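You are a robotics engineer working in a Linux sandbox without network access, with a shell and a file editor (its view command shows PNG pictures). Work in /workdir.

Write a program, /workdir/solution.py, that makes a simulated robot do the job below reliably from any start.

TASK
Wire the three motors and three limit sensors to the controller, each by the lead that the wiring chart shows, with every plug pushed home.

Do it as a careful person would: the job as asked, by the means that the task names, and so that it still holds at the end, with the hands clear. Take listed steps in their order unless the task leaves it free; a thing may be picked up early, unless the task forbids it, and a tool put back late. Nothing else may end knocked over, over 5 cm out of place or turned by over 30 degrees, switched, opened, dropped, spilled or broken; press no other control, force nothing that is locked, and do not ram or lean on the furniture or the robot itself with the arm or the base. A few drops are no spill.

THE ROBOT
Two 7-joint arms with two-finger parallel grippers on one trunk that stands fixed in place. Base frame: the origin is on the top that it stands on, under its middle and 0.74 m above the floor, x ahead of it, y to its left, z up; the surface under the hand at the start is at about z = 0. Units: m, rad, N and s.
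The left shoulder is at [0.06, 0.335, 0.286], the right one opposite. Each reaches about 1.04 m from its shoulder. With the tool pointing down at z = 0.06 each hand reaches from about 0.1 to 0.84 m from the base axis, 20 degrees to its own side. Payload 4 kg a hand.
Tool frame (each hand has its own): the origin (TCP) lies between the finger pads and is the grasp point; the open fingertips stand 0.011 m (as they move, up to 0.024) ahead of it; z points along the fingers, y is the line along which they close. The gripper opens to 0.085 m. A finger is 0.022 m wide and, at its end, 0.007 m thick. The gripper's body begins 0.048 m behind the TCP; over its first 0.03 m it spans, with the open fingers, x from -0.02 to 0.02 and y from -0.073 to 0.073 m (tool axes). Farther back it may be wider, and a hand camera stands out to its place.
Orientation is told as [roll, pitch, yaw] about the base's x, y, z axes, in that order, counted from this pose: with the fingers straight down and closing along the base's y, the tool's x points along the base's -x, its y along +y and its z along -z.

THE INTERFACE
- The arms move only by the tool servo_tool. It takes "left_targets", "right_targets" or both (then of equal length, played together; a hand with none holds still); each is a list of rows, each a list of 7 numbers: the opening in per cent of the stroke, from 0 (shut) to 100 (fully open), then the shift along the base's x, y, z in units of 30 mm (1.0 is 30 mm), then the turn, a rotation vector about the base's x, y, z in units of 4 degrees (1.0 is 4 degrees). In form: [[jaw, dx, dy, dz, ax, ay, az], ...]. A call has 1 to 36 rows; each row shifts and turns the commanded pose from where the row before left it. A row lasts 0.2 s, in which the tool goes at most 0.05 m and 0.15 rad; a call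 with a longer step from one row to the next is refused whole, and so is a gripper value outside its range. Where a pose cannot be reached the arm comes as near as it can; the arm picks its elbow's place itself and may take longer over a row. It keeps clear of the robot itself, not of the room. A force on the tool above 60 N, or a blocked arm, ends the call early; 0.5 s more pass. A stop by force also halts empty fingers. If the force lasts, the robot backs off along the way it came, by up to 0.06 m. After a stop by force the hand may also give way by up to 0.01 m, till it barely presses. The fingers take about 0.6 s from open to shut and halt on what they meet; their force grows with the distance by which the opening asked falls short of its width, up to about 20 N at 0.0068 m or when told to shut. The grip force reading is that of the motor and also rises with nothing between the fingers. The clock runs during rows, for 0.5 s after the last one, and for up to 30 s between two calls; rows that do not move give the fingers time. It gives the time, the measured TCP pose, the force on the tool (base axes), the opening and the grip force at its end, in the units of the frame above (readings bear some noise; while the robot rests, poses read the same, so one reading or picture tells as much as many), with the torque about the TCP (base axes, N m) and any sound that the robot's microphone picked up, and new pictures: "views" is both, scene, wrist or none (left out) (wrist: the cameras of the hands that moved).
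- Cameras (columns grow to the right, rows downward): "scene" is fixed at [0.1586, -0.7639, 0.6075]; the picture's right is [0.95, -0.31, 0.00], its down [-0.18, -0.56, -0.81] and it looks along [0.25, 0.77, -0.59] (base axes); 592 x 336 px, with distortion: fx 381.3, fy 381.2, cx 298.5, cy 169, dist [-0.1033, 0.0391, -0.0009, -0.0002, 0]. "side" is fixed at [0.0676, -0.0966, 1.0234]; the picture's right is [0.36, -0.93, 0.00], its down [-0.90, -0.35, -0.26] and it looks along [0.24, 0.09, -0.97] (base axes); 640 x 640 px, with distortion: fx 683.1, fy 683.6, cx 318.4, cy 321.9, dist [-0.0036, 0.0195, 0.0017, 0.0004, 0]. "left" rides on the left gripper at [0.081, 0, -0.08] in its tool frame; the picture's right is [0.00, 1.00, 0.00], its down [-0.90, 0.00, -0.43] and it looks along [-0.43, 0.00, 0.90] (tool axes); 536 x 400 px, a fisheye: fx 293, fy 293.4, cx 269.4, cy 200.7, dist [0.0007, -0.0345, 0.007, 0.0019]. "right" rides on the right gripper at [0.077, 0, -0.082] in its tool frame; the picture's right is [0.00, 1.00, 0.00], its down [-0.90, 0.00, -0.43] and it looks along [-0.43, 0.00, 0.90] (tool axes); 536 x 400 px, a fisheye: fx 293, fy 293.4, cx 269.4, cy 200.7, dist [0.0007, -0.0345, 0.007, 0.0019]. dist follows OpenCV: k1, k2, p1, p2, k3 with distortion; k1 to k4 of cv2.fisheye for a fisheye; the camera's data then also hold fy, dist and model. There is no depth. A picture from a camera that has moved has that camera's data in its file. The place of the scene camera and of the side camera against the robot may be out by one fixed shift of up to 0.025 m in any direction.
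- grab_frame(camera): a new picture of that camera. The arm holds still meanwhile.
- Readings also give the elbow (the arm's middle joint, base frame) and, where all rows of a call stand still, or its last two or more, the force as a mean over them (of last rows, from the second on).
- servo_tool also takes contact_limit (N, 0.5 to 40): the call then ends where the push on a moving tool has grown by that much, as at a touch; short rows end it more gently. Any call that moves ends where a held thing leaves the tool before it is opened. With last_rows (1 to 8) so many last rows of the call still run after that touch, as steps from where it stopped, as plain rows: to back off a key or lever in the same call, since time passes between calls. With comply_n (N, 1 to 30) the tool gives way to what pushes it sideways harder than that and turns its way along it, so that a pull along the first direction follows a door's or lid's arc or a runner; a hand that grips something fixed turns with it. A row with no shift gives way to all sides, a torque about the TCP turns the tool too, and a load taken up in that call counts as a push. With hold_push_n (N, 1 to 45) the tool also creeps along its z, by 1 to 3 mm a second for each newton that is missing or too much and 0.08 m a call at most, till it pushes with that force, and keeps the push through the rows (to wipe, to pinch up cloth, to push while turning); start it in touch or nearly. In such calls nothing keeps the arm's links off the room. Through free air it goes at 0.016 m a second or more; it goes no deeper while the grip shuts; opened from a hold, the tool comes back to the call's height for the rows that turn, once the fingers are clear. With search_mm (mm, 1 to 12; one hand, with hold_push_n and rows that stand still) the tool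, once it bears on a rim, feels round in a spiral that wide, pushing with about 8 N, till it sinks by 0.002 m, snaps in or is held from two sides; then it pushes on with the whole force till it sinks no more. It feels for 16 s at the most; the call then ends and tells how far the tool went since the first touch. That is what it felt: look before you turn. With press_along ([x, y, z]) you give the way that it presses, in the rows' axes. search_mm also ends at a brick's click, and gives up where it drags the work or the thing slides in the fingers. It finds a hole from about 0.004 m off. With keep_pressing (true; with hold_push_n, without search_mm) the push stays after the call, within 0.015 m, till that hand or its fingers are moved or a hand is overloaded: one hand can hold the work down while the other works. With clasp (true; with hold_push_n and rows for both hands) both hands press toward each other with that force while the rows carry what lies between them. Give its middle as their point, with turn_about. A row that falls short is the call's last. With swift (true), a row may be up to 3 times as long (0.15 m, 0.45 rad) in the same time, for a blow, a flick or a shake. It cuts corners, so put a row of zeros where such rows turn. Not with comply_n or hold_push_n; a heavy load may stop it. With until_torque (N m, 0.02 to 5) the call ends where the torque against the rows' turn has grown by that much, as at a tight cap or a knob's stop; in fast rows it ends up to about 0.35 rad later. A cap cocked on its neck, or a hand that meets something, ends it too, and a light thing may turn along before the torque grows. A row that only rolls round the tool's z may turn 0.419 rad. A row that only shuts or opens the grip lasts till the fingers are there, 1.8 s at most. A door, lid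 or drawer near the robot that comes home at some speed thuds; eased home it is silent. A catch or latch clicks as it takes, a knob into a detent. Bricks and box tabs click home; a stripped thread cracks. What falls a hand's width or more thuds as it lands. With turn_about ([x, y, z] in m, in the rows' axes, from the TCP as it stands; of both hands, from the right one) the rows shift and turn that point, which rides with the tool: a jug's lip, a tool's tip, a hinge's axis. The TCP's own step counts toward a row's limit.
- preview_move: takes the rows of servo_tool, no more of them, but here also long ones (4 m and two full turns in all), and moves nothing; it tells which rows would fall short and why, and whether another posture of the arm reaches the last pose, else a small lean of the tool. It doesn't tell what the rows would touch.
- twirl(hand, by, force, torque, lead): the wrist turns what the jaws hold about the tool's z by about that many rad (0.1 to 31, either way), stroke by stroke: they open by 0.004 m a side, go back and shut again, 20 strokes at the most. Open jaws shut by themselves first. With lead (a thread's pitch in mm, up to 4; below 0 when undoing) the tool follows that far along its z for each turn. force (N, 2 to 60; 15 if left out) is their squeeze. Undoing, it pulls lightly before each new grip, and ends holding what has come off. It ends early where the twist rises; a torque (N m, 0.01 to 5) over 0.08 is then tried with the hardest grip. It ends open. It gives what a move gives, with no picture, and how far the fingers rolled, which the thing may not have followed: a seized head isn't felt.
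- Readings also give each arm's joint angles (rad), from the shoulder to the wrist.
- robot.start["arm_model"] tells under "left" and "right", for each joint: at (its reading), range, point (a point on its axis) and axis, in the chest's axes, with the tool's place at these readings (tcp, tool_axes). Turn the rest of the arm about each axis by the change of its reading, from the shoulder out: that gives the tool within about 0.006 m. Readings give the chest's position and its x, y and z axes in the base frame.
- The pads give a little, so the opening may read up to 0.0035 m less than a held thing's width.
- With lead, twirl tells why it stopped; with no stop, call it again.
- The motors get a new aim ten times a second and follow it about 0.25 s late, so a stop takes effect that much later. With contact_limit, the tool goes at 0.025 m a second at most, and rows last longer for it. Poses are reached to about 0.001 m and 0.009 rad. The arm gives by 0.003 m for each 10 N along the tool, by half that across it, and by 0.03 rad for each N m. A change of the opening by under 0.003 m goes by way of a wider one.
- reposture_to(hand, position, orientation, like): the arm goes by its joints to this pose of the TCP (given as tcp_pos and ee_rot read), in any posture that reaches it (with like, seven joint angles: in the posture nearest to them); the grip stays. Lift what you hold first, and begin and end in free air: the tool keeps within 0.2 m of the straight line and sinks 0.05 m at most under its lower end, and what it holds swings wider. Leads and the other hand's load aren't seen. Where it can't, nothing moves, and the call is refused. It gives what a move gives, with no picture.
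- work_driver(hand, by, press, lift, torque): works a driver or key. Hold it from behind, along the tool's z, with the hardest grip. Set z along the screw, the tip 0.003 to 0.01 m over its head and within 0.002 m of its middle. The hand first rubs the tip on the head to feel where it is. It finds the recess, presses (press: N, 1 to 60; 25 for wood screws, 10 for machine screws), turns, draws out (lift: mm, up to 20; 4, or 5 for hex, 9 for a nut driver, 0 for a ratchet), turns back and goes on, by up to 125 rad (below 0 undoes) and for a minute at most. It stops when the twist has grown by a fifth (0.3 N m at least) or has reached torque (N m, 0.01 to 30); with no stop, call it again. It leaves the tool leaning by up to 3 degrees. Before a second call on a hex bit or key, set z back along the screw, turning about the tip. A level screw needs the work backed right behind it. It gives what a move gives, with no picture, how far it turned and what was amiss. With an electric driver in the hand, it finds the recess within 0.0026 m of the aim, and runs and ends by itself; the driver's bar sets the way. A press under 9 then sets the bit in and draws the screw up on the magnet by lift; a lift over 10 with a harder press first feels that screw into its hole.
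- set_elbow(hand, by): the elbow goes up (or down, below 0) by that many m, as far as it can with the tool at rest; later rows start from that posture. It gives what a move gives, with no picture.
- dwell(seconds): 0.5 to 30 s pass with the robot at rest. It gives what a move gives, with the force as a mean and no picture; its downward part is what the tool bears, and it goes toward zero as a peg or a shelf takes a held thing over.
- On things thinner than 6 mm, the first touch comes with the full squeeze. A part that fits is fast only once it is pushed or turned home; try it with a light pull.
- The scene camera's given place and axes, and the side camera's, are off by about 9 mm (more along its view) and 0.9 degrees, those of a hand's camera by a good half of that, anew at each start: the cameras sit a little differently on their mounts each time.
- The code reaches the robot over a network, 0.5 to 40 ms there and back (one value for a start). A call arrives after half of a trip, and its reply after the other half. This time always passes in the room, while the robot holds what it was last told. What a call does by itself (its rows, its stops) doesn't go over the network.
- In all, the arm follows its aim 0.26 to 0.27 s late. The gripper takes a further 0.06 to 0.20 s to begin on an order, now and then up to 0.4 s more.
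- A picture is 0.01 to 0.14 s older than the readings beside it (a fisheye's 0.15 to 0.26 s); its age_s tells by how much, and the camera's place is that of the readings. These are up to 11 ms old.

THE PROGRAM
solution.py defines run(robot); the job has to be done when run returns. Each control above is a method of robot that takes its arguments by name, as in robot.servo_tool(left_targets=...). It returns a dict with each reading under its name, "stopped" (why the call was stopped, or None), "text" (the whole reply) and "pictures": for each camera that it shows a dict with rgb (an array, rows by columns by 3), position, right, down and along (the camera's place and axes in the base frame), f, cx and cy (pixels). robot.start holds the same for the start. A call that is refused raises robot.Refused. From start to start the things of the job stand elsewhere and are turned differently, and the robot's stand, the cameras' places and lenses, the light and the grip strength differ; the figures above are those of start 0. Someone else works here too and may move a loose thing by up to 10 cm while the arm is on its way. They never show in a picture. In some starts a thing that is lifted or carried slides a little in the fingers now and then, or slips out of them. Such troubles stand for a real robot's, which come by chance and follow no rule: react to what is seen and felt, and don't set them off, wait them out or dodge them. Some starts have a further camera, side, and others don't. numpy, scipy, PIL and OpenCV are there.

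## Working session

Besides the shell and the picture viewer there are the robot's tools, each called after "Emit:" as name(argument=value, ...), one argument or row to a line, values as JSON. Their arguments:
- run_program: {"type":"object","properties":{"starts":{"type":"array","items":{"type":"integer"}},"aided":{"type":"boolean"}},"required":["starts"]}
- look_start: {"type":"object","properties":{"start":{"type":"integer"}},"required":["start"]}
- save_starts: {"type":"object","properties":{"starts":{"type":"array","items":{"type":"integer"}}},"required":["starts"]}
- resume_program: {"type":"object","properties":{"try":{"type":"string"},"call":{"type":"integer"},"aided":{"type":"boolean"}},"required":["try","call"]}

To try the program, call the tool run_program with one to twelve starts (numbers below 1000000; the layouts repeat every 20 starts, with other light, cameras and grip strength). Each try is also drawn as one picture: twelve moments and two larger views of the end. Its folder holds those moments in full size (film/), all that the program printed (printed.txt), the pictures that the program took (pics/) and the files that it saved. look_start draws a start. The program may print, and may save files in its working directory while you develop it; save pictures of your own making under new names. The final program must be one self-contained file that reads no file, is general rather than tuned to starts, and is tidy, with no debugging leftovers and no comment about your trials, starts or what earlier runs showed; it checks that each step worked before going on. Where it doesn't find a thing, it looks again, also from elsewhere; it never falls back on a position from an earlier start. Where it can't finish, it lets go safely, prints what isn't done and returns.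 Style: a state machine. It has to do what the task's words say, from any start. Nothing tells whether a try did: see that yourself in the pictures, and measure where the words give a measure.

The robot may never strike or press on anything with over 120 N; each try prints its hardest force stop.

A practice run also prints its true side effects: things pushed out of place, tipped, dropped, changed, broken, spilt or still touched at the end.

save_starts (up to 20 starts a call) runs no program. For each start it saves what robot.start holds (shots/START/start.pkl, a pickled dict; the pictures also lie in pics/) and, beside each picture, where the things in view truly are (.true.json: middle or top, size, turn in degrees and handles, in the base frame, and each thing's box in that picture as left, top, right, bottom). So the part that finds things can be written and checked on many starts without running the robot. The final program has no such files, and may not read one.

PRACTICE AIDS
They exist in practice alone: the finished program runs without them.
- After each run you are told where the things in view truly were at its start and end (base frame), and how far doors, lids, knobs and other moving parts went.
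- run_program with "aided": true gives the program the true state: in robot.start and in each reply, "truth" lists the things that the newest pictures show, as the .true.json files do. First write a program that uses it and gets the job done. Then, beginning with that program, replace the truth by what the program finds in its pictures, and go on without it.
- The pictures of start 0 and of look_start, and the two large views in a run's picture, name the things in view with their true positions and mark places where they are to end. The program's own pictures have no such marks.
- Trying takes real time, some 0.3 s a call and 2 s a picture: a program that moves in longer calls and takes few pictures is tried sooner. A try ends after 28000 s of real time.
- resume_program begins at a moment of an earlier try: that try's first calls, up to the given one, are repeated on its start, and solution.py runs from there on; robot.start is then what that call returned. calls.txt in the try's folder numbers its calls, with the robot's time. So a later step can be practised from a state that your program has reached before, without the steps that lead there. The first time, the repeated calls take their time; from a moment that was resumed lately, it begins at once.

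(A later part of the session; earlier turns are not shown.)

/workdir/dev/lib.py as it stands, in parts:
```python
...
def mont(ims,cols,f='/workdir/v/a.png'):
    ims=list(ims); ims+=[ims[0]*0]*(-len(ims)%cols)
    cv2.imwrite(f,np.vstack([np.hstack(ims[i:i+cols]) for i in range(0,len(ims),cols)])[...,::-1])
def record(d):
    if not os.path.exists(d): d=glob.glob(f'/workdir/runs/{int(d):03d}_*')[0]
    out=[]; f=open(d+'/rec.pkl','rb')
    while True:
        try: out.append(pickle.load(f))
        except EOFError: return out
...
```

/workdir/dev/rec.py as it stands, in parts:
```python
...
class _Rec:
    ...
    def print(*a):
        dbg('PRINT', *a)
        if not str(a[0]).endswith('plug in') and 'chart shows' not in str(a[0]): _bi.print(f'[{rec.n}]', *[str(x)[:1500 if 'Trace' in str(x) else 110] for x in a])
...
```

```bash
cd /workdir; cat src/70_plan.py src/75_bench.py
```

```text
# ---------------------------------------------------------------- grasps

Grasp = namedtuple("Grasp", "cost pose opening")
FAR_HOVER, NEAR_HOVER = 0.075, 0.025     # back along the tool from a grasp
CARRY_HEIGHT, HOIST_HEIGHT = 0.06, 0.43  # from the second, a lead hangs clear of the table


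def backed(pose, distance):
    return pose.shifted(-distance * pose.R[:, 2])


def lowest_point(pose, opening):
    return pose.apply(hand_outline(opening))[:, 2].min()


def laid(plug):
    """The plug's pose with its sides upright, and flat on the table unless it is clearly propped up."""
    p, pitch = plug.pose.p, -np.arcsin(plug.pose.R[2, 0])
    if p[2] < plug.kind.height / 2 + 0.003 and abs(pitch) < 4 * DEG:
        p, pitch = [p[0], p[1], plug.kind.height / 2], 0.0
    return Pose(p, attitude(plug.pose.yaw, pitch))


class Surroundings:
    """What lies on and beside a plug, on a level grid in the plug's own axes."""

    def __init__(self, sight, plug):
        self.kind, pose = plug.kind, laid(plug)
        local = grid([-0.05, -0.05, 0], 0.002 * EX, 0.002 * EY, 51, 51)
        self.x, self.y, self.side = local[..., 0], abs(local[..., 1]), np.sign(local[..., 1])
        ground = Pose([*pose.p[:2], 0.004], turn(2, pose.yaw)).apply(local)
        foreign = sight.clutter(ground, [colour for colour in COLOURS if colour != plug.colour])
        foreign = cv2.morphologyEx(foreign, cv2.MORPH_OPEN, np.ones((2, 1)))
        self.cables = np.where(self.y > plug.kind.width / 2 + 0.008, sight.clutter(ground), foreign)
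        loose = pose.p[2] < SOCKET_HEIGHT - 0.006       # a plug in a socket is above all cables
        self.cables *= loose
        self.plugs = cv2.morphologyEx(self.cables, cv2.MORPH_OPEN, cv2.getStructuringElement(cv2.MORPH_ELLIPSE, (7, 7)))
        on_top = (abs(self.x) < BODY_LENGTH / 2 - 0.002) & (self.y < plug.kind.width / 2 - 0.002)
        top = pose.apply(local + plug.kind.height / 2 * EZ)
        tinted = np.max([sight.level(colour, top) for colour in TINTS if colour != plug.colour], axis=0) > 0.3
        self.cover = loose & on_top & (sight.level(plug.colour, top) < 0.3) & (tinted | (sight.level("white", top) > 0.9))

    def under_fingers(self, along, opening):
        """The shares of the fingers' way that are taken by cables (right, left), by other plugs, and by things on the plug."""
        band = abs(self.x - along) < FINGER_WIDTH / 2 + 0.002
        beside = band & (self.y > self.kind.width / 2) & (self.y < opening / 2 + FINGER_THICKNESS + 0.002)
        cables = np.array([self.cables[beside & (self.side == side)].mean() for side in (-1, 1)])
        return cables, self.plugs[beside].mean(), self.cover[band & (self.y < 0.005)].mean()


def grasps(plug, sight, room):
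    """Ways to set the fingers round a plug, best first. Near the devices the hand has to lean away."""
    pose, kind, surroundings, found = laid(plug), plug.kind, Surroundings(sight, plug), []
    for along, spare in product((-0.002, -0.008, 0.003), (0.012, 0.007)):
        opening = kind.width + spare
        cables, plugs, cover = surroundings.under_fingers(along, opening)
        hindrance = 2 * cables.sum() + 40 * plugs + 60 * cover + 150 * abs(along + 0.002) + (spare < 0.01)
        corners = hand_outline(opening)
        floor = np.where(np.where(corners[:, 1] < 0, *cables) > 0.04, 0.0065, 0.0015).clip(pose.p[2] - kind.height / 2)
        for tilt, roll in product((5, 11, 22, 32, -15, -28), (0, -8, 8, -15, 15)):
            hand = pose @ Pose(along * EX, turn(0, roll * DEG) @ turn(1, -tilt * DEG) @ TOOL_DOWN)
            hand = backed(hand, np.max(floor - hand.apply(corners)[:, 2]) / -hand.R[2, 2])
            bite = kind.height / 2 - pose.inverse().apply(hand.apply(FINGERTIP * EZ))[2]
            gap = room.hand_gap(hand.p, hand.R, opening)
            cost = (hindrance + 0.12 * abs(roll) + 0.04 * abs(tilt - 11) + 500 * max(0.009 - bite, 0)
                    + 500 * max(0.004 - gap, 0))
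            if gap > 0.0015 and bite > 0.0035 and cost < 10:
                found.append(Grasp(cost, hand, opening))
    return sorted(found, key=lambda grasp: grasp.cost)


# ---------------------------------------------------------------- the ways of a held plug

def swing(start, goal, pivot):
    """The turn that takes a plug from one pose to another without curling its cable, which comes from a pivot."""
    before, after = heading(start.p[:2] - pivot), heading(goal.p[:2] - pivot)
    return wrap(goal.yaw - after) + wrap(after - before) - wrap(start.yaw - before)


def carry_path(start, goal, pivot, face):
    """Low over the table to above a goal: up, slackening the cable, and clear of the devices."""
    clear = np.array([face - 0.075, np.inf, np.inf])
    lifted = np.minimum(np.r_[start.p[:2] + 0.02 * unit(pivot - start.p[:2]), CARRY_HEIGHT], clear)
    above = np.r_[goal.p[:2], CARRY_HEIGHT]
    arrival = np.minimum(above, clear)
    halfway = Pose((lifted + arrival) / 2, turn(2, swing(start, goal, pivot) / 2) @ start.R)
    return [start.shifted(np.clip(CARRY_HEIGHT - start.p[2], 0, 0.025) * EZ), Pose(lifted, start.R), halfway,
            Pose(arrival, goal.R), Pose(above, goal.R)]


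def hoist_path(start, summit):
    """Up till the lead hangs free."""
    return [start.shifted(0.05 * EZ), Pose([*summit, HOIST_HEIGHT], start.R)]


def lay_path(tail, goal):
    """Down to above a goal, so that the hanging lead comes to lie straight from the place for its tail on."""
    foot = goal.p[:2] - 0.05 * goal.R[:2, 0]
    way = unit(foot - tail)
    bend = wrap(heading(way) - goal.yaw)
    along = turn(2, bend) @ goal.R
    return [Pose([*tail + 0.015 * way, HOIST_HEIGHT], along), Pose([*tail + 0.135 * way, 0.29], along),
            Pose([*foot, 0.1], turn(2, bend / 2) @ goal.R), Pose([*goal.p[:2], CARRY_HEIGHT], goal.R)]
# ---------------------------------------------------------------- choosing the next move

# A goal is a socket's seat or a pose on the table. The plug's cable then comes from the pivot.
Goal = namedtuple("Goal", "cost pose socket pivot")
# A move takes a plug from the table, or from its source socket, to the first of the goals that the hand can
# serve. With summits, the lead is hoisted above the first of them that the hand can serve; else it stays low.
Move = namedtuple("Move", "cost plug source goals summits")
# A stroke rakes a cable aside with the shut fingers, from behind a spot on it along that pose's y.
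Stroke = namedtuple("Stroke", "cost colour spot length")
# The hand goes through the plan's poses, and its wrist is then bent to the plan's side, if any.
Plan = namedtuple("Plan", "cost hand move grasp poses wrist", defaults=[0])


def cheapest(items):
    return sorted(filter(None, items), key=lambda item: item.cost)


def first(items):
    return next(filter(None, items), None)


class Bench:
    """What is known of the leads, and which move comes next.

    A lead is hoisted by its first plug and laid down on top of the others, so that leads never get
    threaded through each other. Its tail is laid where the second plug can be taken and swung round
    to its socket. The wired lead then hangs in a loop, which must not bury both plugs of another.
    """
    MOST_SHIFTS, MOST_FAILURES = 4, 14          # for one lead
    LAY_ANGLES = range(44, 92, 7)               # degrees, between a socket's axis and a tail

    def __init__(self, room, chart):
        self.room, self.chart = room, chart
        self.kinds = {colour: self.sockets(colour)[0].kind for colour in chart}
        self.leads, self.sight, self.grasps = {}, None, {}      # from the last survey
        self.shifts, self.failures = Counter(), Counter()
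        self.troubles, self.tails = [], []      # (colour, place) where plugs gave trouble, and where tails were aimed
        self.closable = {}                      # by socket and angle: whether a tail laid so can be wired
        self.places = grid([room.face - 0.33, room.middle - 0.34], 0.015 * EX[:2], 0.02 * EY[:2], 17, 38).reshape(-1, 2)

    def sockets(self, colour):
        return [socket for socket in SOCKETS if self.chart[socket.line] == colour]

    def filled(self, colour):
        return [socket for socket in self.sockets(colour) if socket in self.room.filled]

    def wired(self):
        return [colour for colour in self.chart if len(self.filled(colour)) == 2]

    def wanted(self):
        return [colour for colour in self.chart if colour not in self.wired() and self.failures[colour] < self.MOST_FAILURES]

    def update(self, table):
        self.leads = table.leads(self.kinds, {colour: [seat(self.room.row, socket) for socket in self.filled(colour)]
                                              for colour in self.chart})
        for lead, colour in product(self.leads.values(), self.wired()):
            if not self.filled(lead.colour) and self.intrusion([colour], lead.line).max() > 0:
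                lead.covers.add(colour)
        self.sight = table.overview
        self.grasps = {plug: grasps(plug, self.sight, self.room) for lead in self.leads.values() for plug in lead.plugs
                       if plug and self.count_at(self.troubles, plug.colour, plug.pose.p[:2]) < 1.5}

    def missing(self):
        """The leads to be wired of which no loose plug is seen."""
        return [colour for colour in self.wanted() if colour not in self.leads or not any(self.leads[colour].plugs)]

    def may_snag(self, colour):
        return colour in self.leads and any(self.filled(other) for other in self.leads[colour].covers)

    def note_trouble(self, plug):
        self.failures[plug.colour] += 1
        self.troubles.append((plug.colour, plug.pose.p[:2]))

    def note_impasse(self):
        """Gives all plugs a new chance, which counts against their leads."""
        self.failures.update(3 * self.wanted())
        self.shifts, self.troubles = Counter(), []

    @staticmethod
    def count_at(notes, colour, places):
        return sum(ramp(norm(places - place), 0.04, 0.015) for noted, place in notes if noted == colour)

    # ---- costs, for many places at once

    def intrusion(self, colours, points):
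        """How far points lie within the ground that these leads cover once they are wired."""
        depths = [np.full(points.shape[:-1], -np.inf)]
        for colour in colours:
            ys = [self.room.middle + socket.offset for socket in self.sockets(colour)]
            radius = np.ptp(ys) / 2
            centre = self.room.face - BODY_LENGTH - BOOT_LENGTH - (CABLE_LENGTH - np.pi * radius) / 2
            depths.append(radius + 0.008 - np.hypot((centre - points[..., 0]).clip(0), points[..., 1] - np.mean(ys)))
        return np.max(depths, axis=0)

    def to_cables(self, colours, points):
        return nearest(points, [point for colour in colours for point in self.leads[colour].line])

    def awkwardness(self, colour, places):
        """The cost of a plug lying at each of the places, to be taken later."""
        room, (x, y), others = self.room, places.T, set(self.leads) - {colour}
        plugs = [plug.pose.p[:2] for other in others for plug in self.leads[other].plugs if plug]
        beyond = np.max([room.middle - 0.34 - y, y - room.edge + 0.08, max(room.face - 0.32, 0.14) - x], axis=0)
        return (300 * beyond.clip(0) + 10 * ramp(room.face - x, 0.06, 0.02) + 2 * ramp(nearest(places, room.columns), 0.22, 0.12)
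                + 1.5 * ramp(self.to_cables(others, places), 0.03, 0.012) + 7 * ramp(nearest(places, plugs), 0.07, 0.03)
                + 2 * ramp(self.intrusion(self.wired(), places), -0.02, 0.01) + 4 * self.count_at(self.troubles, colour, places))

    def best_places(self, costs, count):
        """The cheapest places that are not next to each other, with their costs."""
        for _ in range(count):
            best = costs.argmin()
            yield costs[best], self.places[best]
            costs = np.where(norm(self.places - self.places[best]) < 0.03, np.inf, costs)

    # ---- where a plug can go

    def closing(self, socket, start):
        """The goal for a lead's second plug, which lies in a pose, when its first one is in a socket."""
        second = next(other for other in SOCKETS if other.line == socket.line and other is not socket)
        goal, pivot = seat(self.room.row, second), np.array([self.room.face, self.room.middle + socket.offset])
        return Goal(6 * max(abs(swing(start, goal, pivot)) - 140 * DEG, 0), goal, second, pivot)

    def tail(self, socket, angle):
        """Where a lead's far plug comes to lie when it is laid at an angle, toward its other socket and beyond."""
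        side = np.sign(socket.offset) * (1 if socket.on_controller else -1)
        place = seat(self.room.row, socket).p - 0.1 * EX + turn(2, -side * angle * DEG) @ (-0.31 * EX)
        return Pose([*place[:2], socket.kind.height / 2], turn(2, np.pi - side * (angle + 10) * DEG))

    def can_close(self, socket, angle, hands):
        if (socket, angle) not in self.closable:
            pose = self.tail(socket, angle)
            move = Move(0, Plug(self.chart[socket.line], socket.kind, pose), None, [self.closing(socket, pose)], [])
            spot = pose.apply(-0.004 * EX) * [1, 1, 0.5]
            options = [Grasp(0, backed(hand_pose(spot, pose.yaw, tilt * DEG), FINGERTIP), 0.028) for tilt in (11, 22, 32, -15)]
            self.closable[socket, angle] = self.plan_move(move, options, hands) is not None
        return self.closable[socket, angle]

    def openings(self, colour, hands):
        """The goals for a lead's first plug. Its tail is aimed a little ahead, as the stiff cable springs back."""
        goals, step = [], self.LAY_ANGLES.step
        for socket, angle in product(self.sockets(colour), self.LAY_ANGLES):
            tail = self.tail(socket, angle).p[:2]
            aim = tail + [0.03, 0]
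            cost = self.awkwardness(colour, tail[None])[0] + 3 * self.count_at(self.tails, colour, aim) + 0.02 * abs(angle - 65)
            if cost < 20:
                cost += sum(toll for change, toll in ((0, 8), (-step, 3), (step, 2)) if not self.can_close(socket, angle + change, hands))
                goals.append(Goal(cost, seat(self.room.row, socket), socket, aim))
        return cheapest(goals)

    def parkings(self, colour, rolls=(0,)):
        """The goals that lay a hoisted lead where no loop will lie."""
        goals = []
        for yaw in np.array([-105, -90, -75, 75, 90, 105]) * DEG:
            tails = self.places - 0.365 * turn(2, yaw)[:2, 0]
            depths = self.intrusion(self.chart, np.linspace(tails, self.places, 12)) + 0.04
            costs = (self.awkwardness(colour, self.places) + self.awkwardness(colour, tails)
                     + 3 * self.count_at(self.tails, colour, tails) + 60 * depths[[0, -1]].clip(0).sum(0) + 40 * depths.clip(0).max(0))
            for (cost, place), roll in product(self.best_places(costs, 4), rolls):
                pose = Pose([*place, self.kinds[colour].height / 2], attitude(yaw, 0, roll))
                goals.append(Goal(cost, pose, None, place - 0.365 * pose.R[:2, 0]))
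        return cheapest(goals)

    def refuges(self, colour, held, pivot, rolls=(0,)):
        """The goals near by where a held plug can be laid down without pulling at its cable."""
        costs = (self.awkwardness(colour, self.places) + 20 * norm(self.places - held.p[:2])
                 + 40 * (norm(self.places - pivot) - norm(held.p[:2] - pivot)).clip(0))
        return cheapest(Goal(cost + 1.5 * abs(yaw), Pose([*place, self.kinds[colour].height / 2], attitude(held.yaw + yaw, 0, roll)), None, pivot)
                        for (cost, place), yaw, roll in product(self.best_places(costs, 16), np.array([0, 35, -35, 70, -70]) * DEG, rolls))

    def hoisting(self, lead, plug, goals, source=None):
        """The move that hoists a lead by a plug. It is peeled off the table, but drawn out from under other leads."""
        room, line = self.room, lead.line[::-1] if plug is lead.plugs[1] else lead.line
        arcs = arc_lengths(line)
        covered = (self.to_cables(lead.covers, line) < 0.008) | (self.intrusion(lead.covers & set(self.wired()), line) > 0)
        free = min([0.39, *arcs[covered]])
        points = [line[np.searchsorted(arcs[:-1], arc)] - min(arc, 0) * plug.pose.R[:2, 0] for arc in (free - 0.09) * np.array([1, 0.5, 0])]
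        summits = [point.clip([nearmost, room.middle - 0.3], [room.face - 0.1, room.edge - 0.15])
                   for point, nearmost in product(points, (0.24, 0.32))]
        cost = (4 * self.count_at(self.troubles, lead.colour, plug.pose.p[:2])
                + 3 * ramp(self.intrusion(self.wired(), plug.pose.p[:2]), -0.01, 0.01) + 4 * ramp(free, 0.07, 0.04))
        return Move(cost, plug, source, goals, summits)

    def strokes(self, lead):
        """Strokes across a lead, judged by where they draw its nearer end."""
        arcs, others = arc_lengths(lead.line), set(self.leads) - {lead.colour}
        for arc, side, length in product(np.arange(0.05, arcs[-1] - 0.045, 0.03), (-1, 1), (0.06, 0.1)):
            behind, index, ahead = np.searchsorted(arcs, arc + np.array([-0.02, 0, 0.02]))
            spot = Pose([*lead.line[index], 0], turn(2, heading(side * (lead.line[ahead] - lead.line[behind]))))
            way = spot.apply(np.linspace(-0.012, length, 16)[:, None] * EY)[:, :2]
            end, rest = (lead.line[0], arc) if arc < arcs[-1] / 2 else (lead.line[-1], arcs[-1] - arc)
            drawn = way[-1] + unit(end - way[-1]) * min(norm(end - way[-1]), rest)
            before, after = self.awkwardness(lead.colour, np.array([end, drawn]))
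            met = sum((12 if self.filled(other) else 2) * ramp(self.to_cables([other], way).min(), 0.03, 0.012) for other in others)
            if way[-1, 0] < self.room.face - 0.04:
                yield Stroke(after - before + met + 6 * ramp(norm(drawn - end), 0.05, 0.01)
                             + 6 * self.count_at(self.troubles, lead.colour, spot.p[:2]), lead.colour, spot, length)

    # ---- what the hands can do of that

    def delivery(self, move, goal, start, hold, opening):
        """The hand's poses that take a plug from a start to a goal and leave it there; none where the hand would not fit in."""
        last, above = goal.pose @ hold, goal.pose.shifted(-0.02 * EX * bool(goal.socket))
        if self.room.hand_gap(last.p, last.R, opening) < 0.003:
            return []
        path = lay_path(goal.pivot, above) if move.summits else [] if move.source else carry_path(start, above, goal.pivot, self.room.face)
        return [*(pose @ hold for pose in path), last, backed(last, 0.04)]

    def plan_grasp(self, move, grasp, hand):
        """A plan to make a move with one grasp, or None. At a summit the arm may change its posture, but not its wrist's side."""
        hold = laid(move.plug).inverse() @ grasp.pose
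        hold = Pose(np.zeros(3), turn(0, -np.arctan2(hold.R[2, 1], hold.R[1, 1]))) @ hold
        start, down = grasp.pose @ hold.inverse(), [backed(grasp.pose, FAR_HOVER), grasp.pose]
        if not hand.ways(down, grasp.opening):
            return None
        lifts = [down + [hand.eased(pose @ hold) for pose in hoist_path(start.shifted(-0.025 * EX * bool(move.source)), summit)]
                 for summit in move.summits]
        lifts = {wrist: first(poses for poses in lifts if hand.ways(poses, grasp.opening, wrist)) for wrist in (1, -1)}
        for index, goal in enumerate(move.goals[:16] if any(lifts.values()) or not move.summits else ()):
            delivery = [hand.eased(pose) for pose in self.delivery(move, goal, start, hold, grasp.opening)]
            plan = Plan(move.cost + goal.cost + 0.5 * grasp.cost, hand, move._replace(goals=move.goals[index:]), grasp, down + delivery)
            for _, q in hand.ways(delivery if move.summits else plan.poses, grasp.opening) if delivery else ():
                wrist = np.sign(q[5])
                if not move.summits or lifts[wrist]:
                    return plan._replace(poses=lifts[wrist], wrist=wrist) if move.summits else plan
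        return None

    def plan_move(self, move, options, hands):
        """The best plan to make a move with one of these grasps, or None. The first of the hands is preferred."""
        best = None
        for extra, hand in zip((0.0, 0.75), hands):
            leans = set()
            for grasp in [grasp for grasp in options if move.goals and hand.arm.reaches(grasp.pose)]:
                lean = tuple(grasp.pose.R[:, 2].round(1))
                if len(leans) == 12 or (best and move.cost + move.goals[0].cost + 0.5 * grasp.cost + extra > best.cost - 0.2):
                    break
                plan = lean not in leans and self.plan_grasp(move, grasp, hand)
                leans.add(lean)
                if plan and (best is None or plan.cost + extra < best.cost):
                    best = plan._replace(cost=plan.cost + extra)
        return best

    def plan_seated(self, socket, gap, hands, unplug=False):
        """Takes hold of a plug that stands out from its socket by a gap: to push it, or to lay its lead anew."""
        colour, home = self.chart[socket.line], seat(self.room.row, socket)
        plug = Plug(colour, socket.kind, home.shifted(-gap * EX))
        move = (self.hoisting(self.leads[colour], plug, self.openings(colour, hands), socket) if unplug
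                else Move(0, plug, socket, [Goal(0, home, socket, home.p[:2] - [0.3, 0])], []))
        self.room.filled.remove(socket)
        plan = self.plan_move(move, grasps(plug, self.sight, self.room), hands)
        if plan is None:
            self.room.filled.add(socket)
        return plan

    def plan_hoists(self, lead, goals, hands):
        """The plans for those plugs of a loose lead that can be taken, best first."""
        return cheapest(self.plan_move(self.hoisting(lead, plug, goals), self.grasps[plug], hands)
                        for plug in lead.plugs if self.grasps.get(plug))

    def plan_stroke(self, stroke, hands):
        """Sets the fingers down behind the cable as far as the devices allow, leaning no more than they call for."""
        for reach, lean, yaw in product((0.012, 0.008, 0.004, 0.0), (0, 15, 30, 38), (0, 180)):
            down = Pose(np.zeros(3), turn(0, -lean * DEG) @ turn(2, yaw * DEG) @ TOOL_DOWN)
            edge = down.apply(FINGERTIP * EZ) + FINGER_THICKNESS * turn(0, -lean * DEG) @ EY
            down = stroke.spot @ down.shifted(-edge - reach * EY)
            if self.room.hand_gap(down.p, down.R, 0) > 0.002:
                end = down.shifted((stroke.length + reach) * stroke.spot.R[:, 1])
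                poses = [backed(down, 0.05), down, end, end.shifted(0.05 * EZ)]
                for hand in hands:
                    if self.room.hand_gap(end.p, end.R, 0) > 0.005 and hand.ways(poses, 0):
                        return Plan(stroke.cost + 200 * (0.012 - reach), hand, stroke, None, poses)
        return None

    # ---- which lead comes next

    def finishing(self, lead, hands):
        """Wires a lead's second plug. Where that cannot be done as it lies, the lead is unplugged and laid anew."""
        socket, plug = self.filled(lead.colour)[0], lead.plugs[1]
        plan = plug and self.plan_move(Move(0, plug, None, [self.closing(socket, plug.pose)], []), self.grasps.get(plug, []), hands)
        return plan if plan and plan.cost < 10 else self.plan_seated(socket, 0, hands, unplug=True) or plan

    def clearing(self, lead, hands):
        """Parks a loose lead; or rakes it, if neither plug can be taken."""
        if self.shifts[lead.colour] >= self.MOST_SHIFTS:
            return None
        return (first(self.plan_hoists(lead, self.parkings(lead.colour), hands))
                or first(cheapest(self.plan_stroke(stroke, hands) for stroke in cheapest(self.strokes(lead))[:16])))

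    def beginning(self, loose, hands):
        """Starts on the lead whose loop will be least in the others' way. Leads that are stuck or would be buried are cleared first."""
        plans = {lead.colour: self.plan_hoists(lead, self.openings(lead.colour, hands), hands) for lead in loose}

        def crossed(target):
            return [lead for lead in loose if lead is not target and self.intrusion([target.colour], lead.line).max() > -0.02]

        def buried(target):
            return [lead for lead in crossed(target) if all(
                self.intrusion([target.colour, *self.wired()], plan.move.plug.pose.p[:2]) > -0.02 for plan in plans[lead.colour])]

        def harm(target):
            return (8 * len(buried(target)) + 1.5 * len(crossed(target)) + sum(-1 if self.filled(cover) else 1 for cover in target.covers)
                    + 2 * ramp(self.room.face - target.line[:, 0].max(), 0.03, 0.06)
                    + 0.4 * plans[target.colour][0].cost + self.failures[target.colour])
        ready = [lead for lead in loose if plans[lead.colour]]
        dbg("harm", [(lead.colour[0], round(harm(lead), 1), [round(plan.cost, 1) for plan in plans[lead.colour]], "".join(other.colour[0] for other in buried(lead))) for lead in ready])  #DEV
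        stuck = [lead for lead in loose if not plans[lead.colour] and not (ready and lead.covers)]
        plan = first(self.clearing(lead, hands) for lead in stuck)
        if plan or not ready:
            return plan
        target = min(ready, key=harm)
        return first(self.clearing(lead, hands) for lead in buried(target)) or plans[target.colour][0]

    def next_plan(self, hands):
        leads = [self.leads[colour] for colour in self.wanted() if colour in self.leads]
        return (first(self.finishing(lead, hands) for lead in leads if self.filled(lead.colour))
                or self.beginning([lead for lead in leads if not self.filled(lead.colour)], hands))
```

```bash
cd /workdir; cat src/60_hand.py; ls runs/028_start285 runs/028_start285/pics | head -60; cat dev/rec.py dev/lib.py
```

```text
# ---------------------------------------------------------------- moving a hand

class Hitch(Exception):
    """A step did not go as planned."""


def raised(pose):
    """The pose, or one above it that is clear of the leads and the devices."""
    return pose.shifted(max(0.17 - pose.p[2], 0) * EZ)


class Hand:
    """One arm with its gripper and camera. Both hands share the newest readings."""

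    def __init__(self, robot, name, readings):
        self.robot, self.name, self.readings = robot, name, readings
        chest = Pose(readings["chest position"], np.array(readings["chest axes"]).T)
        self.arm = Arm(robot.start["arm_model"][name], chest)
        self.opening = min(self.width, STROKE)
        self.mount = Pose(np.zeros(3), np.eye(3))     # corrects the camera's stated pose
        self.row = None                               # the sockets' pose, as this camera has it
        self.parked = self.q                          # its posture while the other hand works
        self.other = self.room = None
        self.random = np.random.default_rng(0)

    @property
    def pose(self):
        roll, pitch, yaw = self.readings[self.name + "_ee_rot"]
        return Pose(self.readings[self.name + "_tcp_pos"], attitude(yaw, pitch, roll) @ TOOL_DOWN)

    @property
    def q(self):
        return np.array(self.readings[self.name + "_joint angles"])

    @property
    def width(self):
        return self.readings[self.name + "_gripper_width"]

    @property
    def holds(self):
        return self.opening == 0 and self.width > 0.008

    def view(self):
        """The picture that came with the last move."""
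        picture = self.readings["pictures"][self.name]
        return View(picture, View.stated_pose(picture) @ self.mount)

    def glide(self, *goals, opening=None, rest=0, step=0.04, **options):
        """Goes in straight lines through the goals and rests for some rows. Tells why it was stopped."""
        if opening is not None:
            self.opening = opening
        jaw, poses = 100 * self.opening / STROKE, [self.pose] + steps(self.pose, goals, step)
        rows = [[jaw, *(b.p - a.p) / 0.03, *rotvec(b.R @ a.R.T) / (4 * DEG)] for a, b in zip(poses, poses[1:])]
        rows = np.array(rows + [[jaw, 0, 0, 0, 0, 0, 0]] * rest, float).tolist()
        for first in range(0, len(rows), 36):
            self.readings.update(self.robot.servo_tool(**{self.name + "_targets": rows[first:first + 36]}, **options))
            if self.readings["stopped"] or not self.is_at(poses[:first + 37][-1]):
                break
        return self.readings["stopped"]

    def is_at(self, pose):
        return norm(self.pose.p - pose.p) < 0.012 and norm(rotvec(self.pose.R @ pose.R.T)) < 0.06

    def arrives(self, *goals, **options):
        """A glide through free air. It falls short where the robot would meet itself."""
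        stopped = self.glide(*goals, **options)
        if stopped:
            raise Hitch(f"the {self.name} hand was {stopped.split(';')[0]}")
        return not goals or self.is_at(goals[-1])

    def move(self, *goals, **options):
        if not self.arrives(*goals, **options):
            raise Hitch(f"the {self.name} hand fell short")

    def settle(self, goal, tolerance):
        for _ in range(3):
            if norm(goal.p - self.pose.p) < tolerance:
                break
            self.move(Pose(self.pose.p + 0.85 * (goal.p - self.pose.p), goal.R), rest=1)

    def look(self, *goals):
        self.arrives(*goals, rest=4, views="wrist")
        return self.view()

    def gaps(self, q, opening):
        """The room left round the arm, and round the fingers and a lead that hangs from them, in these postures."""
        centres, radii, tcp, R = self.arm.balls(q)
        others, other_radii, other_tcp, _ = self.other.arm.balls(self.other.parked)
        columns = [self.other.arm.shoulder * [1, 1, f] for f in (0.3, 0.65, 1.0)]
        others, other_radii = np.vstack([others, other_tcp, *columns]), np.r_[other_radii, 0.08, 0.06, 0.06, 0.07]
        to_other = norm(np.concatenate([centres, tcp[..., None, :]], -2)[..., None, :] - others) - other_radii
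        to_other = (to_other.min(-1) - np.r_[radii, 0.07]).min(-1) - 0.02
        to_column = (norm(centres[..., 6:, :2] - self.arm.shoulder[:2]) - radii[6:] - 0.06
                     + np.maximum(centres[..., 6:, 2] - self.arm.shoulder[2], 0)).min(-1)
        to_room = (np.minimum(self.room.distance(centres), centres[..., 2] - 0.02) - radii).min(-1)
        to_wall = (self.room.edge - centres[..., 1] - radii - self.arm.sway(q)).min(-1)
        tail = tcp + 0.06 * R[..., 0] * [1, 1, 0] - 0.4 * EZ
        to_tail = np.minimum(self.room.distance(tail), tail[..., 2]) if self.holds else np.inf
        return np.minimum.reduce([to_other, to_column, to_room, to_wall]), np.minimum(self.room.hand_gap(tcp, R, opening), to_tail)

    def eased(self, pose):
        """The pose leant outward, the more the higher it is, to spare the wrist."""
        across = unit(np.cross(pose.p - self.arm.shoulder, EZ))
        return Pose(pose.p, from_rotvec(18 * DEG * ramp(pose.p[2], 0.2, 0.45) * across) @ pose.R)

    def strain(self, q, poses, opening, wrist=0):
        """A cost for serving the poses from each of the postures q; infinite where it cannot be done.

        The wrist has to end bent to a given side, if any. Down at the plugs it must not be straight, where the hand strays.
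        """
        path = [poses[0], *steps(poses[0], poses)]
        track = np.concatenate([q[None], self.arm.follow(q, path[1:])])
        slack = self.arm.slack(track).min(0)
        bend = abs(track[[pose.p[2] < 0.065 for pose in path], :, 5]).min(0, initial=np.pi)
        fit = (slack > 0) & (bend > 0.15) & (wrist * track[-1, :, 5] >= 0) & (abs(np.diff(track, axis=0)).max((0, 2)) < 0.4)
        cost = np.full(len(q), np.inf)
        if fit.any():
            gap = self.gaps(track[:, fit], opening)[0].min(0)
            cost[fit] = np.where(gap > 0, 0.6 / (slack[fit] + 0.1) + 0.1 / (abs(gap) + 0.02) + 4 * ramp(bend[fit], 0.4, 0.15), np.inf)
        return cost

    def can_serve(self, poses, opening):
        """Whether the servo gets through the poses from the present posture, with a part of the margins left."""
        track = self.arm.follow(self.q[None], steps(self.pose, poses))
        return self.arm.slack(track).min() > -0.06 and self.gaps(track, opening)[0].min() > -0.01

    def ways(self, poses, opening, wrist=0):
        """Postures at the first pose from which the servo gets through all the poses: (cost, posture), best first."""
        if not all(self.arm.reaches(pose) for pose in poses):
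            return []
        q = self.arm.postures(poses[0])
        if len(q) == 0:
            return []
        cost = self.strain(q, poses, opening, wrist) + abs(q - self.q).max(-1) / JOINT_SPEED
        return [(cost[i], q[i]) for i in np.argsort(cost) if np.isfinite(cost[i])]

    def passable(self, track):
        """Which of these tracks of postures (steps, n, 7) keep clear, as far as their ends do."""
        tcp = self.arm.chain(track)[2]
        clear = tcp[..., 2].min(0) > np.minimum(tcp[0, :, 2], tcp[-1, :, 2]).clip(max=0.12) - 0.012
        for gap in self.gaps(track, STROKE / 2):
            ends = np.minimum(np.minimum(gap[0], gap[-1]), 0.02)
            clear &= (gap.min(0) > ends - 0.004)
        return clear & (self.arm.slack(track[1:]).min(0) > -0.05)

    def swings(self, start, goal):
        """Which of these straight ways in joint space the robot may take."""
        shares = np.linspace(0, 1, 13)[:, None, None]
        track = start + shares * (goal - start)
        tcp = self.arm.chain(track)[2]
        clear = ((norm(tcp - tcp[0] - shares * (tcp[-1] - tcp[0])).max(0) < 0.16)
                 & (tcp[..., 2].min(0) > np.minimum(tcp[0, :, 2], tcp[-1, :, 2]) - 0.035))
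        if clear.any():
            clear[clear] = self.passable(track[:, clear])
        return clear

    def route(self, goal):
        """Postures by which the arm gets to a posture; None where no way is found."""
        start = self.q[None]
        if self.swings(start, goal[None])[0]:
            return [goal]
        for spread in (0.15, 0.3, 0.6):
            via = start + self.random.uniform(0.1, 0.9, (500, 1)) * (goal - start) + spread * self.random.normal(size=(500, 7))
            via = via[self.arm.slack(via) > 0]
            _, _, tcp, R = self.arm.chain(via)
            via = via[(np.minimum(*self.gaps(via, STROKE)) > 0.02) & (tcp[:, 2] > 0.12) & (R[:, 2, 2] < (-0.75 if self.holds else 1))]
            via = via[np.argsort(abs(via - start).max(-1) + abs(via - goal).max(-1))[:150]]
            early, late = self.swings(start, via), self.swings(via, goal[None])
            if (early & late).any():
                return [via[early & late][0], goal]
            pairs = np.reshape(list(product(via[early][:12], via[late][:12])), (-1, 2, 7))
            pairs = pairs[self.swings(pairs[:, 0], pairs[:, 1])]
            if len(pairs):
                return [*pairs[0], goal]
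        return None

    def draw_in(self):
        """Swings the elbow clear of what it is too near to. The tool stays where it is."""
        if self.gaps(self.q, STROKE)[0] < -0.005:
            q = self.arm.postures(self.pose)
            q = q[(self.gaps(q, STROKE)[0] > 0.005) & (abs(q - self.q).max(-1) < 1.0)]
            q = q[self.swings(self.q[None], q)] if len(q) else q
            if len(q):
                dbg("draw in", self.gaps(self.q, STROKE)[0])  #DEV
                self.reposture(q[abs(q - self.q).max(-1).argmin()])

    def travel(self, poses, opening, wrist=0, **options):
        """Goes to the first pose, in a posture from which the servo gets through the others. Tells whether it could."""
        self.draw_in()
        ways = [(cost, q) for cost, q in self.ways(poses, opening, wrist) if q[5] * self.q[5] > 0 or not self.holds]
        for goals in [poses[0]], [raised(self.pose), raised(poses[0]), poses[0]]:
            track = np.concatenate([self.q[None, None], self.arm.follow(self.q[None], steps(self.pose, goals))])
            if (abs(np.diff(track, axis=0)).max() < 0.4 and self.passable(track)[0]
                    and self.strain(track[-1], poses, opening, wrist)[0] < (ways[0][0] if ways else np.inf)):
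                if self.arrives(*goals, opening=opening, **options) and self.can_serve(poses, opening):
                    return True
                break
        for _, goal in ways[:5]:
            route = self.route(goal)
            if route and self.opening > STROKE / 2 > opening:
                self.glide(opening=opening, rest=1)
            if route and all(map(self.reposture, route)):
                self.move(poses[0], opening=opening)
                return True
        return False

    def go_to(self, poses, opening, wrist=0):
        """Travels to the first of the poses; where that is cramped, by way of the free air before the robot."""
        if self.travel(poses, opening, wrist):
            return True
        for x, share in ((0.42, 0.3), (0.35, -0.2), (0.45, -0.6)):
            stage = Pose([x, share * self.arm.shoulder[1], 0.3], poses[0].R)
            if self.travel([stage, raised(poses[0]), *poses], opening, wrist):
                self.move(raised(poses[0]), poses[0])
                return True
        return False

    def reposture(self, q):
        """Goes to a posture by the joints. Tells whether the robot took the order."""
        _, _, tcp, R = self.arm.chain(q)
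        angles = Rotation.from_matrix(R @ TOOL_DOWN).as_euler("xyz")
        try:
            self.readings.update(self.robot.reposture_to(hand=self.name, position=tcp.tolist(),
                                                         orientation=angles.tolist(), like=q.tolist()))
        except self.robot.Refused:
            return False
        if self.readings["stopped"]:
            raise Hitch(f"the {self.name} arm was stopped ({self.readings['stopped']})")
        return True

    def park(self):
        """Goes up and out of the other hand's way."""
        side = min(0.9 * self.arm.shoulder[1], self.room.edge - 0.2)
        places = [(0.3, 0.58, 25), (0.42, 0.55, 12), (0.42, 0.46, 12)]
        if side < 0.8 * self.arm.shoulder[1] and side > 0:      # too near to the wall to lean back
            del places[0]
        if not any(self.go_to([hand_pose([x, side, z], yaw * DEG, tilt * DEG)], self.opening)
                   for (x, z, tilt), yaw in product(places, (0, 40, -40))):
            raise Hitch(f"the {self.name} arm finds no way to its rest")
        self.parked = self.q
runs/028_start285:
calls.txt
film
film.png
log.txt
pics
printed.txt
rec.pkl
solution.py

runs/028_start285/pics:
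000_left.json
000_left.png
000_right.json
000_right.png
000_scene.json
000_scene.png
000_side.json
000_side.png
006_right.json
006_right.png
007_right.json
007_right.png
008_right.json
008_right.png
017_left.json
017_left.png
019_left.json
019_left.png
020_left.json
020_left.png
023_left.json
023_left.png
024_left.json
024_left.png
025_left.json
025_left.png
028_left.json
028_left.png
029_left.json
029_left.png
031_left.json
031_left.png
034_left.json
034_left.png
035_left.json
035_left.png
036_left.json
036_left.png
039_left.json
039_left.png
040_left.json
040_left.png
042_left.json
042_left.png
044_left.json
044_left.png
046_left.json
046_left.png
047_left.json


import pickle as _pk, time as _tm, traceback as _tb, builtins as _bi
_run = run
_REC = None
def six(P):
    return '(' + ' '.join(f'{v:.1f}' for v in P.p * 1000) + ' | ' + ' '.join(f'{v:.1f}' for v in Rotation.from_matrix(P.R).as_euler('xyz', degrees=True)) + ')'
def _draw(img, view, pose, kind, k=1, col=(255, 0, 255), off=(0, 0)):
    pts, n, w, b = plug_outline(kind, (view.pose.p - pose.p) @ pose.R)
    for u in view.project(pose.apply(pts)):
        cv2.circle(img, tuple(((u - off + 0.5) * k * 16 - 8).astype(int)), 16, col, -1, cv2.LINE_AA, 4)
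def dbg(*a, sights=None, plug=None, survey=None, leads=(), plan=None):
    r = _REC
    if r is None: return
    np.set_printoptions(precision=4, suppress=True, linewidth=250, legacy='1.25')
    _bi.print(f'[{r.n} {r.t:.0f}s]', *[round(float(x), 4) if isinstance(x, (float, np.floating)) else x for x in a], file=r.log, flush=True)
    if sights:
        v = sights[-1].view; c = v.project(plug.pose.p).round().astype(int); h = 70
        im = cv2.resize(cv2.getRectSubPix(v.rgb, (2 * h + 1, 2 * h + 1), (float(np.clip(c[0], 0, 535)), float(np.clip(c[1], 0, 399)))), None, fx=2, fy=2, interpolation=cv2.INTER_CUBIC)
        _draw(im, v, plug.pose, plug.kind, 2, off=c - h)
        cv2.putText(im, f'{r.n} {a[0]} {a[1]}', (3, 14), 0, 0.5, (255, 255, 0), 1, cv2.LINE_AA)
        r.k += 1; cv2.imwrite(f'd_{r.n:04d}_{r.k:03d}_{a[0]}.jpg', im[..., ::-1])
    global _IM, _U
    if survey:
        room = survey.room; P = grid([room.face + 0.03, room.middle + 0.46, 0.007], -0.001 * EY, -0.001 * EX, 920, 420)
        _IM = im = survey.view.sample(P)
        _U = u = lambda q: np.stack([(room.middle + 0.46 - q[..., 1]) * 1000, (room.face + 0.03 - q[..., 0]) * 1000], -1).round().astype(np.int32)
        for i, l in enumerate(leads):
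            cv2.polylines(im, [u(l.line)], False, (0, 0, 0), 1, cv2.LINE_AA)
            for p in l.plugs:
                if p: cv2.arrowedLine(im, tuple(u(p.pose.p)), tuple(u(p.pose.apply([0.04, 0, 0]))), (255, 0, 255), 1, cv2.LINE_AA)
            if l.covers: cv2.putText(im, l.colour[0] + '<' + ''.join(c[0] for c in l.covers), (90 + i * 110, 410), 0, 0.8, (255, 255, 255), 2, cv2.LINE_AA)
        cv2.putText(im, f'{r.n}', (3, 410), 0, 0.9, (255, 255, 0), 2, cv2.LINE_AA)
        r.sn = r.n; cv2.imwrite(f's_{r.n:04d}.jpg', im[..., ::-1])
    if plan:
        m = plan.move
        a, b = (m.spot.p, m.spot.apply(m.length * EY)) if isinstance(m, Stroke) else (m.plug.pose.p, m.goals[0].pose.p)
        cv2.arrowedLine(_IM, tuple(_U(a)), tuple(_U(b)), (255, 128, 0) if isinstance(m, Stroke) else (0, 255, 255), 2, cv2.LINE_AA, 0, 0.08)
        if not isinstance(m, Stroke) and m.summits: cv2.circle(_IM, tuple(_U(m.goals[0].pivot)), 8, (0, 255, 255), 2); cv2.drawMarker(_IM, tuple(_U(plan.poses[-1].p)), (255, 255, 0), 1, 14, 2)
        cv2.putText(_IM, f'{plan.hand.name[0]} {plan.cost:.1f}', (780, 410), 0, 0.9, (0, 255, 255), 2, cv2.LINE_AA)
        cv2.imwrite(f's_{r.sn:04d}.jpg', _IM[..., ::-1])
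        _bi.print('      ', 'rake ' + m.colour if isinstance(m, Stroke) else f'{m.plug.colour} to {m.goals[0].socket.name if m.goals[0].socket else "table"} {"UNPLUG " * bool(m.source)}move {m.cost:.1f} goal {m.goals[0].cost:.1f} grasp {plan.grasp.cost:.1f}', file=r.log, flush=True)
class _Rec:
    def __init__(s, robot):
        s.r = robot; s.start = robot.start; s.Refused = robot.Refused; s.f = open('rec.pkl', 'wb'); s.n = 0; s.t = 0; s.k = 0
        s.log = open('log.txt', 'w')
        _pk.dump(('start', {}, dict(robot.start)), s.f)
    def __getattr__(s, name):
        def call(**k):
            s.n += 1
            try: r = getattr(s.r, name)(**k)
            except s.Refused as e:
                _pk.dump((name, k, str(e)), s.f); s.f.flush(); dbg('REFUSED', name, e); raise
            s.t = r.get('t', s.t)
            heard = [l for l in r.get('text', '').split('\n') if 'heard' in l]
            if heard or r.get('stopped'): dbg('   ', name, heard, (r.get('stopped') or '')[:90])
            _pk.dump((name, k, dict(r)), s.f); s.f.flush()
            return r
        return call
def run(robot):
    global print, _REC
    _REC = rec = _Rec(robot); t0 = _tm.time()
    def print(*a):
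        dbg('PRINT', *a)
        if not str(a[0]).endswith('plug in') and 'chart shows' not in str(a[0]): _bi.print(f'[{rec.n}]', *[str(x)[:1500 if 'Trace' in str(x) else 110] for x in a])
    try: _run(rec)
    except Exception: print(_tb.format_exc())
    print(f'sim {rec.t:.0f} real {_tm.time() - t0:.0f} cpu {_tm.process_time():.0f}')
import glob,pickle,json,os,sys,time
exec(compile('\n\n'.join(open(f).read() for f in sorted(glob.glob('/workdir/src/*.py'))),'sol','exec'))
np.set_printoptions(precision=3,suppress=True,linewidth=220)
ROWS={**{s:(0.4745,-0.06) for s in (0,1,3,4,9,11,12,14,15,17,18)},2:(0.4745,0.035),13:(0.4745,0.035),5:(0.4245,0.19),6:(0.4745,0.19),7:(0.4245,0.39),8:(0.4745,0.24),10:(0.4245,0.34),16:(0.4745,0.34),19:(0.4745,0.39)}
def start(s): return pickle.load(open(f'/workdir/shots/{s}/start.pkl','rb'))
def truth(s):
    P={}
    for c in ('side','scene','left','right'):
        try: d=json.load(open(f'/workdir/shots/{s}/pics/000_{c}.true.json'))
        except: continue
        for t in d['things']:
            if 'plug' in t['name']: P[(t['name'],*t['centre'])]=(t['name'].split()[0],np.array(t['centre']),wrap((t['yaw']+90)*DEG))
    return list(P.values())
class Fake:
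    """kinematic stand-in"""
    class Refused(Exception): pass
    def __init__(s,n):
        s.start=start(n); s.r={k:v for k,v in s.start.items()}; s.t=0; s.log=[]
        chest=Pose(s.r["chest position"],np.array(s.r["chest axes"]).T)
        s.arms={h:Arm(s.start['arm_model'][h],chest) for h in HANDS}
    def set(s,h,q):
        _,_,p,R=s.arms[h].chain(q); s.r[h+'_joint angles']=q; s.r[h+'_tcp_pos']=p; s.r[h+'_ee_rot']=Rotation.from_matrix(R@TOOL_DOWN).as_euler('xyz'); s.r['t']=s.t
        return dict(s.r)
    def servo_tool(s,**k):
        h='left' if 'left_targets' in k else 'right'; q=np.array(s.r[h+'_joint angles']); _,_,p,R=s.arms[h].chain(q); P=[]
        for r in k[h+'_targets']:
            p=p+np.array(r[1:4])*0.03; R=from_rotvec(np.array(r[4:])*4*DEG)@R; P.append(Pose(p,R))
        s.t+=0.2*len(P)+0.5; s.log.append(f's{len(P)}')
        return s.set(h,s.arms[h].follow(q[None],P+P[-1:]*2)[-1,0])
    def reposture_to(s,hand,position,orientation,like):
        d=abs(np.array(like)-s.r[hand+'_joint angles']).max()/0.35; s.t+=d+0.5; s.log.append(f'R{d:.0f}')
        return s.set(hand,np.array(like))
def hands(robot,room):
    rd=dict(robot.start); H={h:Hand(robot,h,rd) for h in HANDS}
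    H['left'].other,H['right'].other=H['right'],H['left']
    for h in H.values(): h.room=room
    return H
KIND={c:(BLADE if c in('red','green','blue') else PIN) for c in COLOURS}
def draw(img,view,pose,kind,k=1,col=(255,0,255),off=(0,0)):
    pts,n,w,b=plug_outline(kind,(view.pose.p-pose.p)@pose.R)
    for u in view.project(pose.apply(pts)):
        cv2.circle(img,tuple(((u-off+0.5)*k*16-8).astype(int)),int(1.0*16*max(1,k/4)),col,-1,cv2.LINE_AA,4)
def crop(view,pose,kind,half=60,k=4,txt=''):
    c=view.project(pose.p).round().astype(int); o=c-half
    im=cv2.getRectSubPix(view.rgb,(2*half+1,2*half+1),(float(c[0]),float(c[1]))); im=cv2.resize(im,None,fx=k,fy=k,interpolation=cv2.INTER_CUBIC)
    draw(im,view,pose,kind,k,off=o)
    for i,l in enumerate(txt.split('\n')): cv2.putText(im,l,(3,14+14*i),0,0.45,(255,255,0),1,cv2.LINE_AA)
    return im
def mont(ims,cols,f='/workdir/v/a.png'):
    ims=list(ims); ims+=[ims[0]*0]*(-len(ims)%cols)
    cv2.imwrite(f,np.vstack([np.hstack(ims[i:i+cols]) for i in range(0,len(ims),cols)])[...,::-1])
def record(d):
    if not os.path.exists(d): d=glob.glob(f'/workdir/runs/{int(d):03d}_*')[0]
    out=[]; f=open(d+'/rec.pkl','rb')
    while True:
        try: out.append(pickle.load(f))
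        except EOFError: return out
def six(P): return '(' + ' '.join(f'{v:.1f}' for v in P.p * 1000) + ' | ' + ' '.join(f'{v:.1f}' for v in Rotation.from_matrix(P.R).as_euler('xyz', degrees=True)) + ')'
def dbg(*a,**k): print(*a)
COLS=np.array([[.06,.336],[.06,-.336]])
BGR={'red':(255,60,60),'green':(60,255,60),'blue':(80,140,255),'purple':(230,100,255),'yellow':(255,255,0),'white':(255,255,255)}
def surveys():
    out={}
    for d in sorted(glob.glob('/workdir/runs/009_*')+glob.glob('/workdir/runs/011_*')):
        if os.path.exists(d+'/view0.34.pkl'):
            out[int(d.split('start')[1])%20]=[pickle.load(open(d+f'/view{h}.pkl','rb')) for h in (0.34,0.38)]
    for s,(row,V) in pickle.load(open('/workdir/dev/chart.pkl','rb')).items():
        out.setdefault(s,[(*V[2],row[0],row[1],row[1]+.46)]*2)
    return {s:[Sight(View(p,Pose(a,b)),Room(f,m,e,COLS)) for p,a,b,f,m,e in v] for s,v in sorted(out.items())}
def ortho(sight,leads=(),txt='',k=700):
    room=sight.room; P=grid([room.face+0.02,room.middle+0.45,0.005],-EY/k,-EX/k,int(.88*k),int(.39*k)); im=sight.view.sample(P)
    u=lambda q:np.stack([(room.middle+0.45-q[...,1])*k,(room.face+0.02-q[...,0])*k],-1).round().astype(np.int32)
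    for i,l in enumerate(leads):
        if l is None: continue
        cv2.polylines(im,[u(l.line)],False,(0,0,0),1,cv2.LINE_AA)
        for p in l.plugs:
            if p: cv2.arrowedLine(im,tuple(u(p.pose.p)),tuple(u(p.pose.apply([.04,0,0]))),(255,0,255),1,cv2.LINE_AA)
        cv2.putText(im,'<'+''.join(c[0] for c in l.covers),(40+i*70,im.shape[0]-4),0,0.55,BGR[l.colour],1,cv2.LINE_AA)
    cv2.putText(im,txt,(3,im.shape[0]-4),0,0.55,(0,255,255),1,cv2.LINE_AA)
    return im,u
import re
CH=['green','red','blue','purple','yellow','white']
def Psix(s):
    v=np.array(s.replace('|','').strip('()').split(),float); return Pose(v[:3]/1000,Rotation.from_euler('xyz',v[3:],degrees=True).as_matrix())
class Try:
    def __init__(s,run,st):
        s.d=f'/workdir/runs/{run:03d}_start{st}'; s.R=record(s.d); s.log=open(s.d+'/log.txt').read()
        s.cal={m[0]:[Psix(x) for x in m[1:]] for m in re.findall(r'calibrated (\w+) \((.*?)\) \((.*?)\)',s.log)}
        s.row=list(s.cal.values())[-1][0]; s.edge=float(re.search(r'\] row \S+ \S+ \S+ (\S+)',s.log)[1])
    def room(s,n):
        room=Room(s.row.p[0],s.row.p[1],s.edge,COLS); room.filled={k for k in SOCKETS for m in re.findall(r'\[(\d+) \d+s\] PRINT '+k.name+': .* plug in',s.log) if int(m)<=n}; return room
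    def sight(s,n):
        h,pic=list(s.R[n][2]['pictures'].items())[0]
        return h,Sight(View(pic,View.stated_pose(pic)@s.cal[h][1]),s.room(n))
```

```bash
cd /workdir/dev; cat > t60.py <<'P'
from lib import *
R=record('/workdir/runs/028_start285')
for i,(n,k,r) in enumerate(R):
    if i<26 and isinstance(r,dict): print(i,n,[ (a,len(b)) for a,b in k.items() if 'targets' in a], np.round(r['left_tcp_pos'],3), np.round(np.degrees(r['left_ee_rot'])), list(r.get('pictures',{})) , r.get('stopped'))
ims=[cv2.imread(f'/workdir/runs/028_start285/pics/{n}.png')[...,::-1] for n in ('007_right','017_left','019_left','020_left','023_left','024_left')]
mont(ims,3)
P
python3 t60.py
```

```text
0 start [] [0.418 0.567 0.29 ] [0. 0. 0.] ['scene', 'right', 'left', 'side'] None
1 servo_tool [('left_targets', 3)] [0.416 0.488 0.291] [0. 0. 0.] [] None
2 reposture_to [] [0.3   0.301 0.58 ] [  0. -25.  -0.] [] None
3 servo_tool [('left_targets', 1)] [0.299 0.302 0.58 ] [ -0. -25.  -0.] [] None
4 servo_tool [('right_targets', 7)] [0.299 0.302 0.58 ] [  0. -25.  -0.] [] None
5 servo_tool [('right_targets', 5)] [0.299 0.302 0.58 ] [  0. -25.  -0.] ['right'] None
6 servo_tool [('right_targets', 9)] [0.299 0.302 0.58 ] [  0. -25.  -0.] ['right'] None
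7 servo_tool [('right_targets', 9)] [0.299 0.302 0.58 ] [  0. -25.  -0.] ['right'] None
8 reposture_to [] [0.299 0.302 0.58 ] [  0. -25.  -0.] [] None
9 servo_tool [('right_targets', 1)] [0.299 0.302 0.58 ] [  0. -25.  -0.] [] None
10 reposture_to [] [ 0.449 -0.078  0.494] [-50. -61.  -1.] [] None
11 reposture_to [] [0.364 0.14  0.1  ] [ -0. -12. -35.] [] None
12 servo_tool [('left_targets', 1)] [0.363 0.141 0.1  ] [  0. -12. -35.] [] None
13 servo_tool [('left_targets', 5)] [0.364 0.141 0.1  ] [ -0. -12. -35.] ['left'] None
14 servo_tool [('left_targets', 9)] [0.363 0.1   0.081] [  0. -12.   0.] ['left'] None
15 servo_tool [('left_targets', 9)] [0.362 0.061 0.1  ] [  0. -12.  35.] ['left'] None
16 servo_tool [('left_targets', 8)] [0.346 0.141 0.101] [ -0. -12. -22.] [] None
17 servo_tool [('left_targets', 5)] [0.344 0.139 0.099] [ -0. -12. -22.] ['left'] None
18 servo_tool [('left_targets', 7)] [0.343 0.101 0.079] [  0. -12.  -0.] ['left'] None
19 servo_tool [('left_targets', 7)] [0.344 0.06  0.1  ] [ -0. -12.  22.] ['left'] None
20 servo_tool [('left_targets', 5)] [0.371 0.141 0.099] [  0. -12. -15.] [] None
21 servo_tool [('left_targets', 5)] [0.373 0.141 0.1  ] [ -0. -12. -15.] ['left'] None
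22 servo_tool [('left_targets', 6)] [0.372 0.1   0.079] [  0. -12.  -0.] ['left'] None
23 servo_tool [('left_targets', 7)] [0.375 0.061 0.1  ] [ -0. -12.  15.] ['left'] None
24 servo_tool [('left_targets', 7)] [0.362 0.141 0.101] [ -0. -12. -35.] [] None
25 servo_tool [('left_targets', 5)] [0.364 0.14  0.101] [  0. -12. -35.] ['left'] None
```

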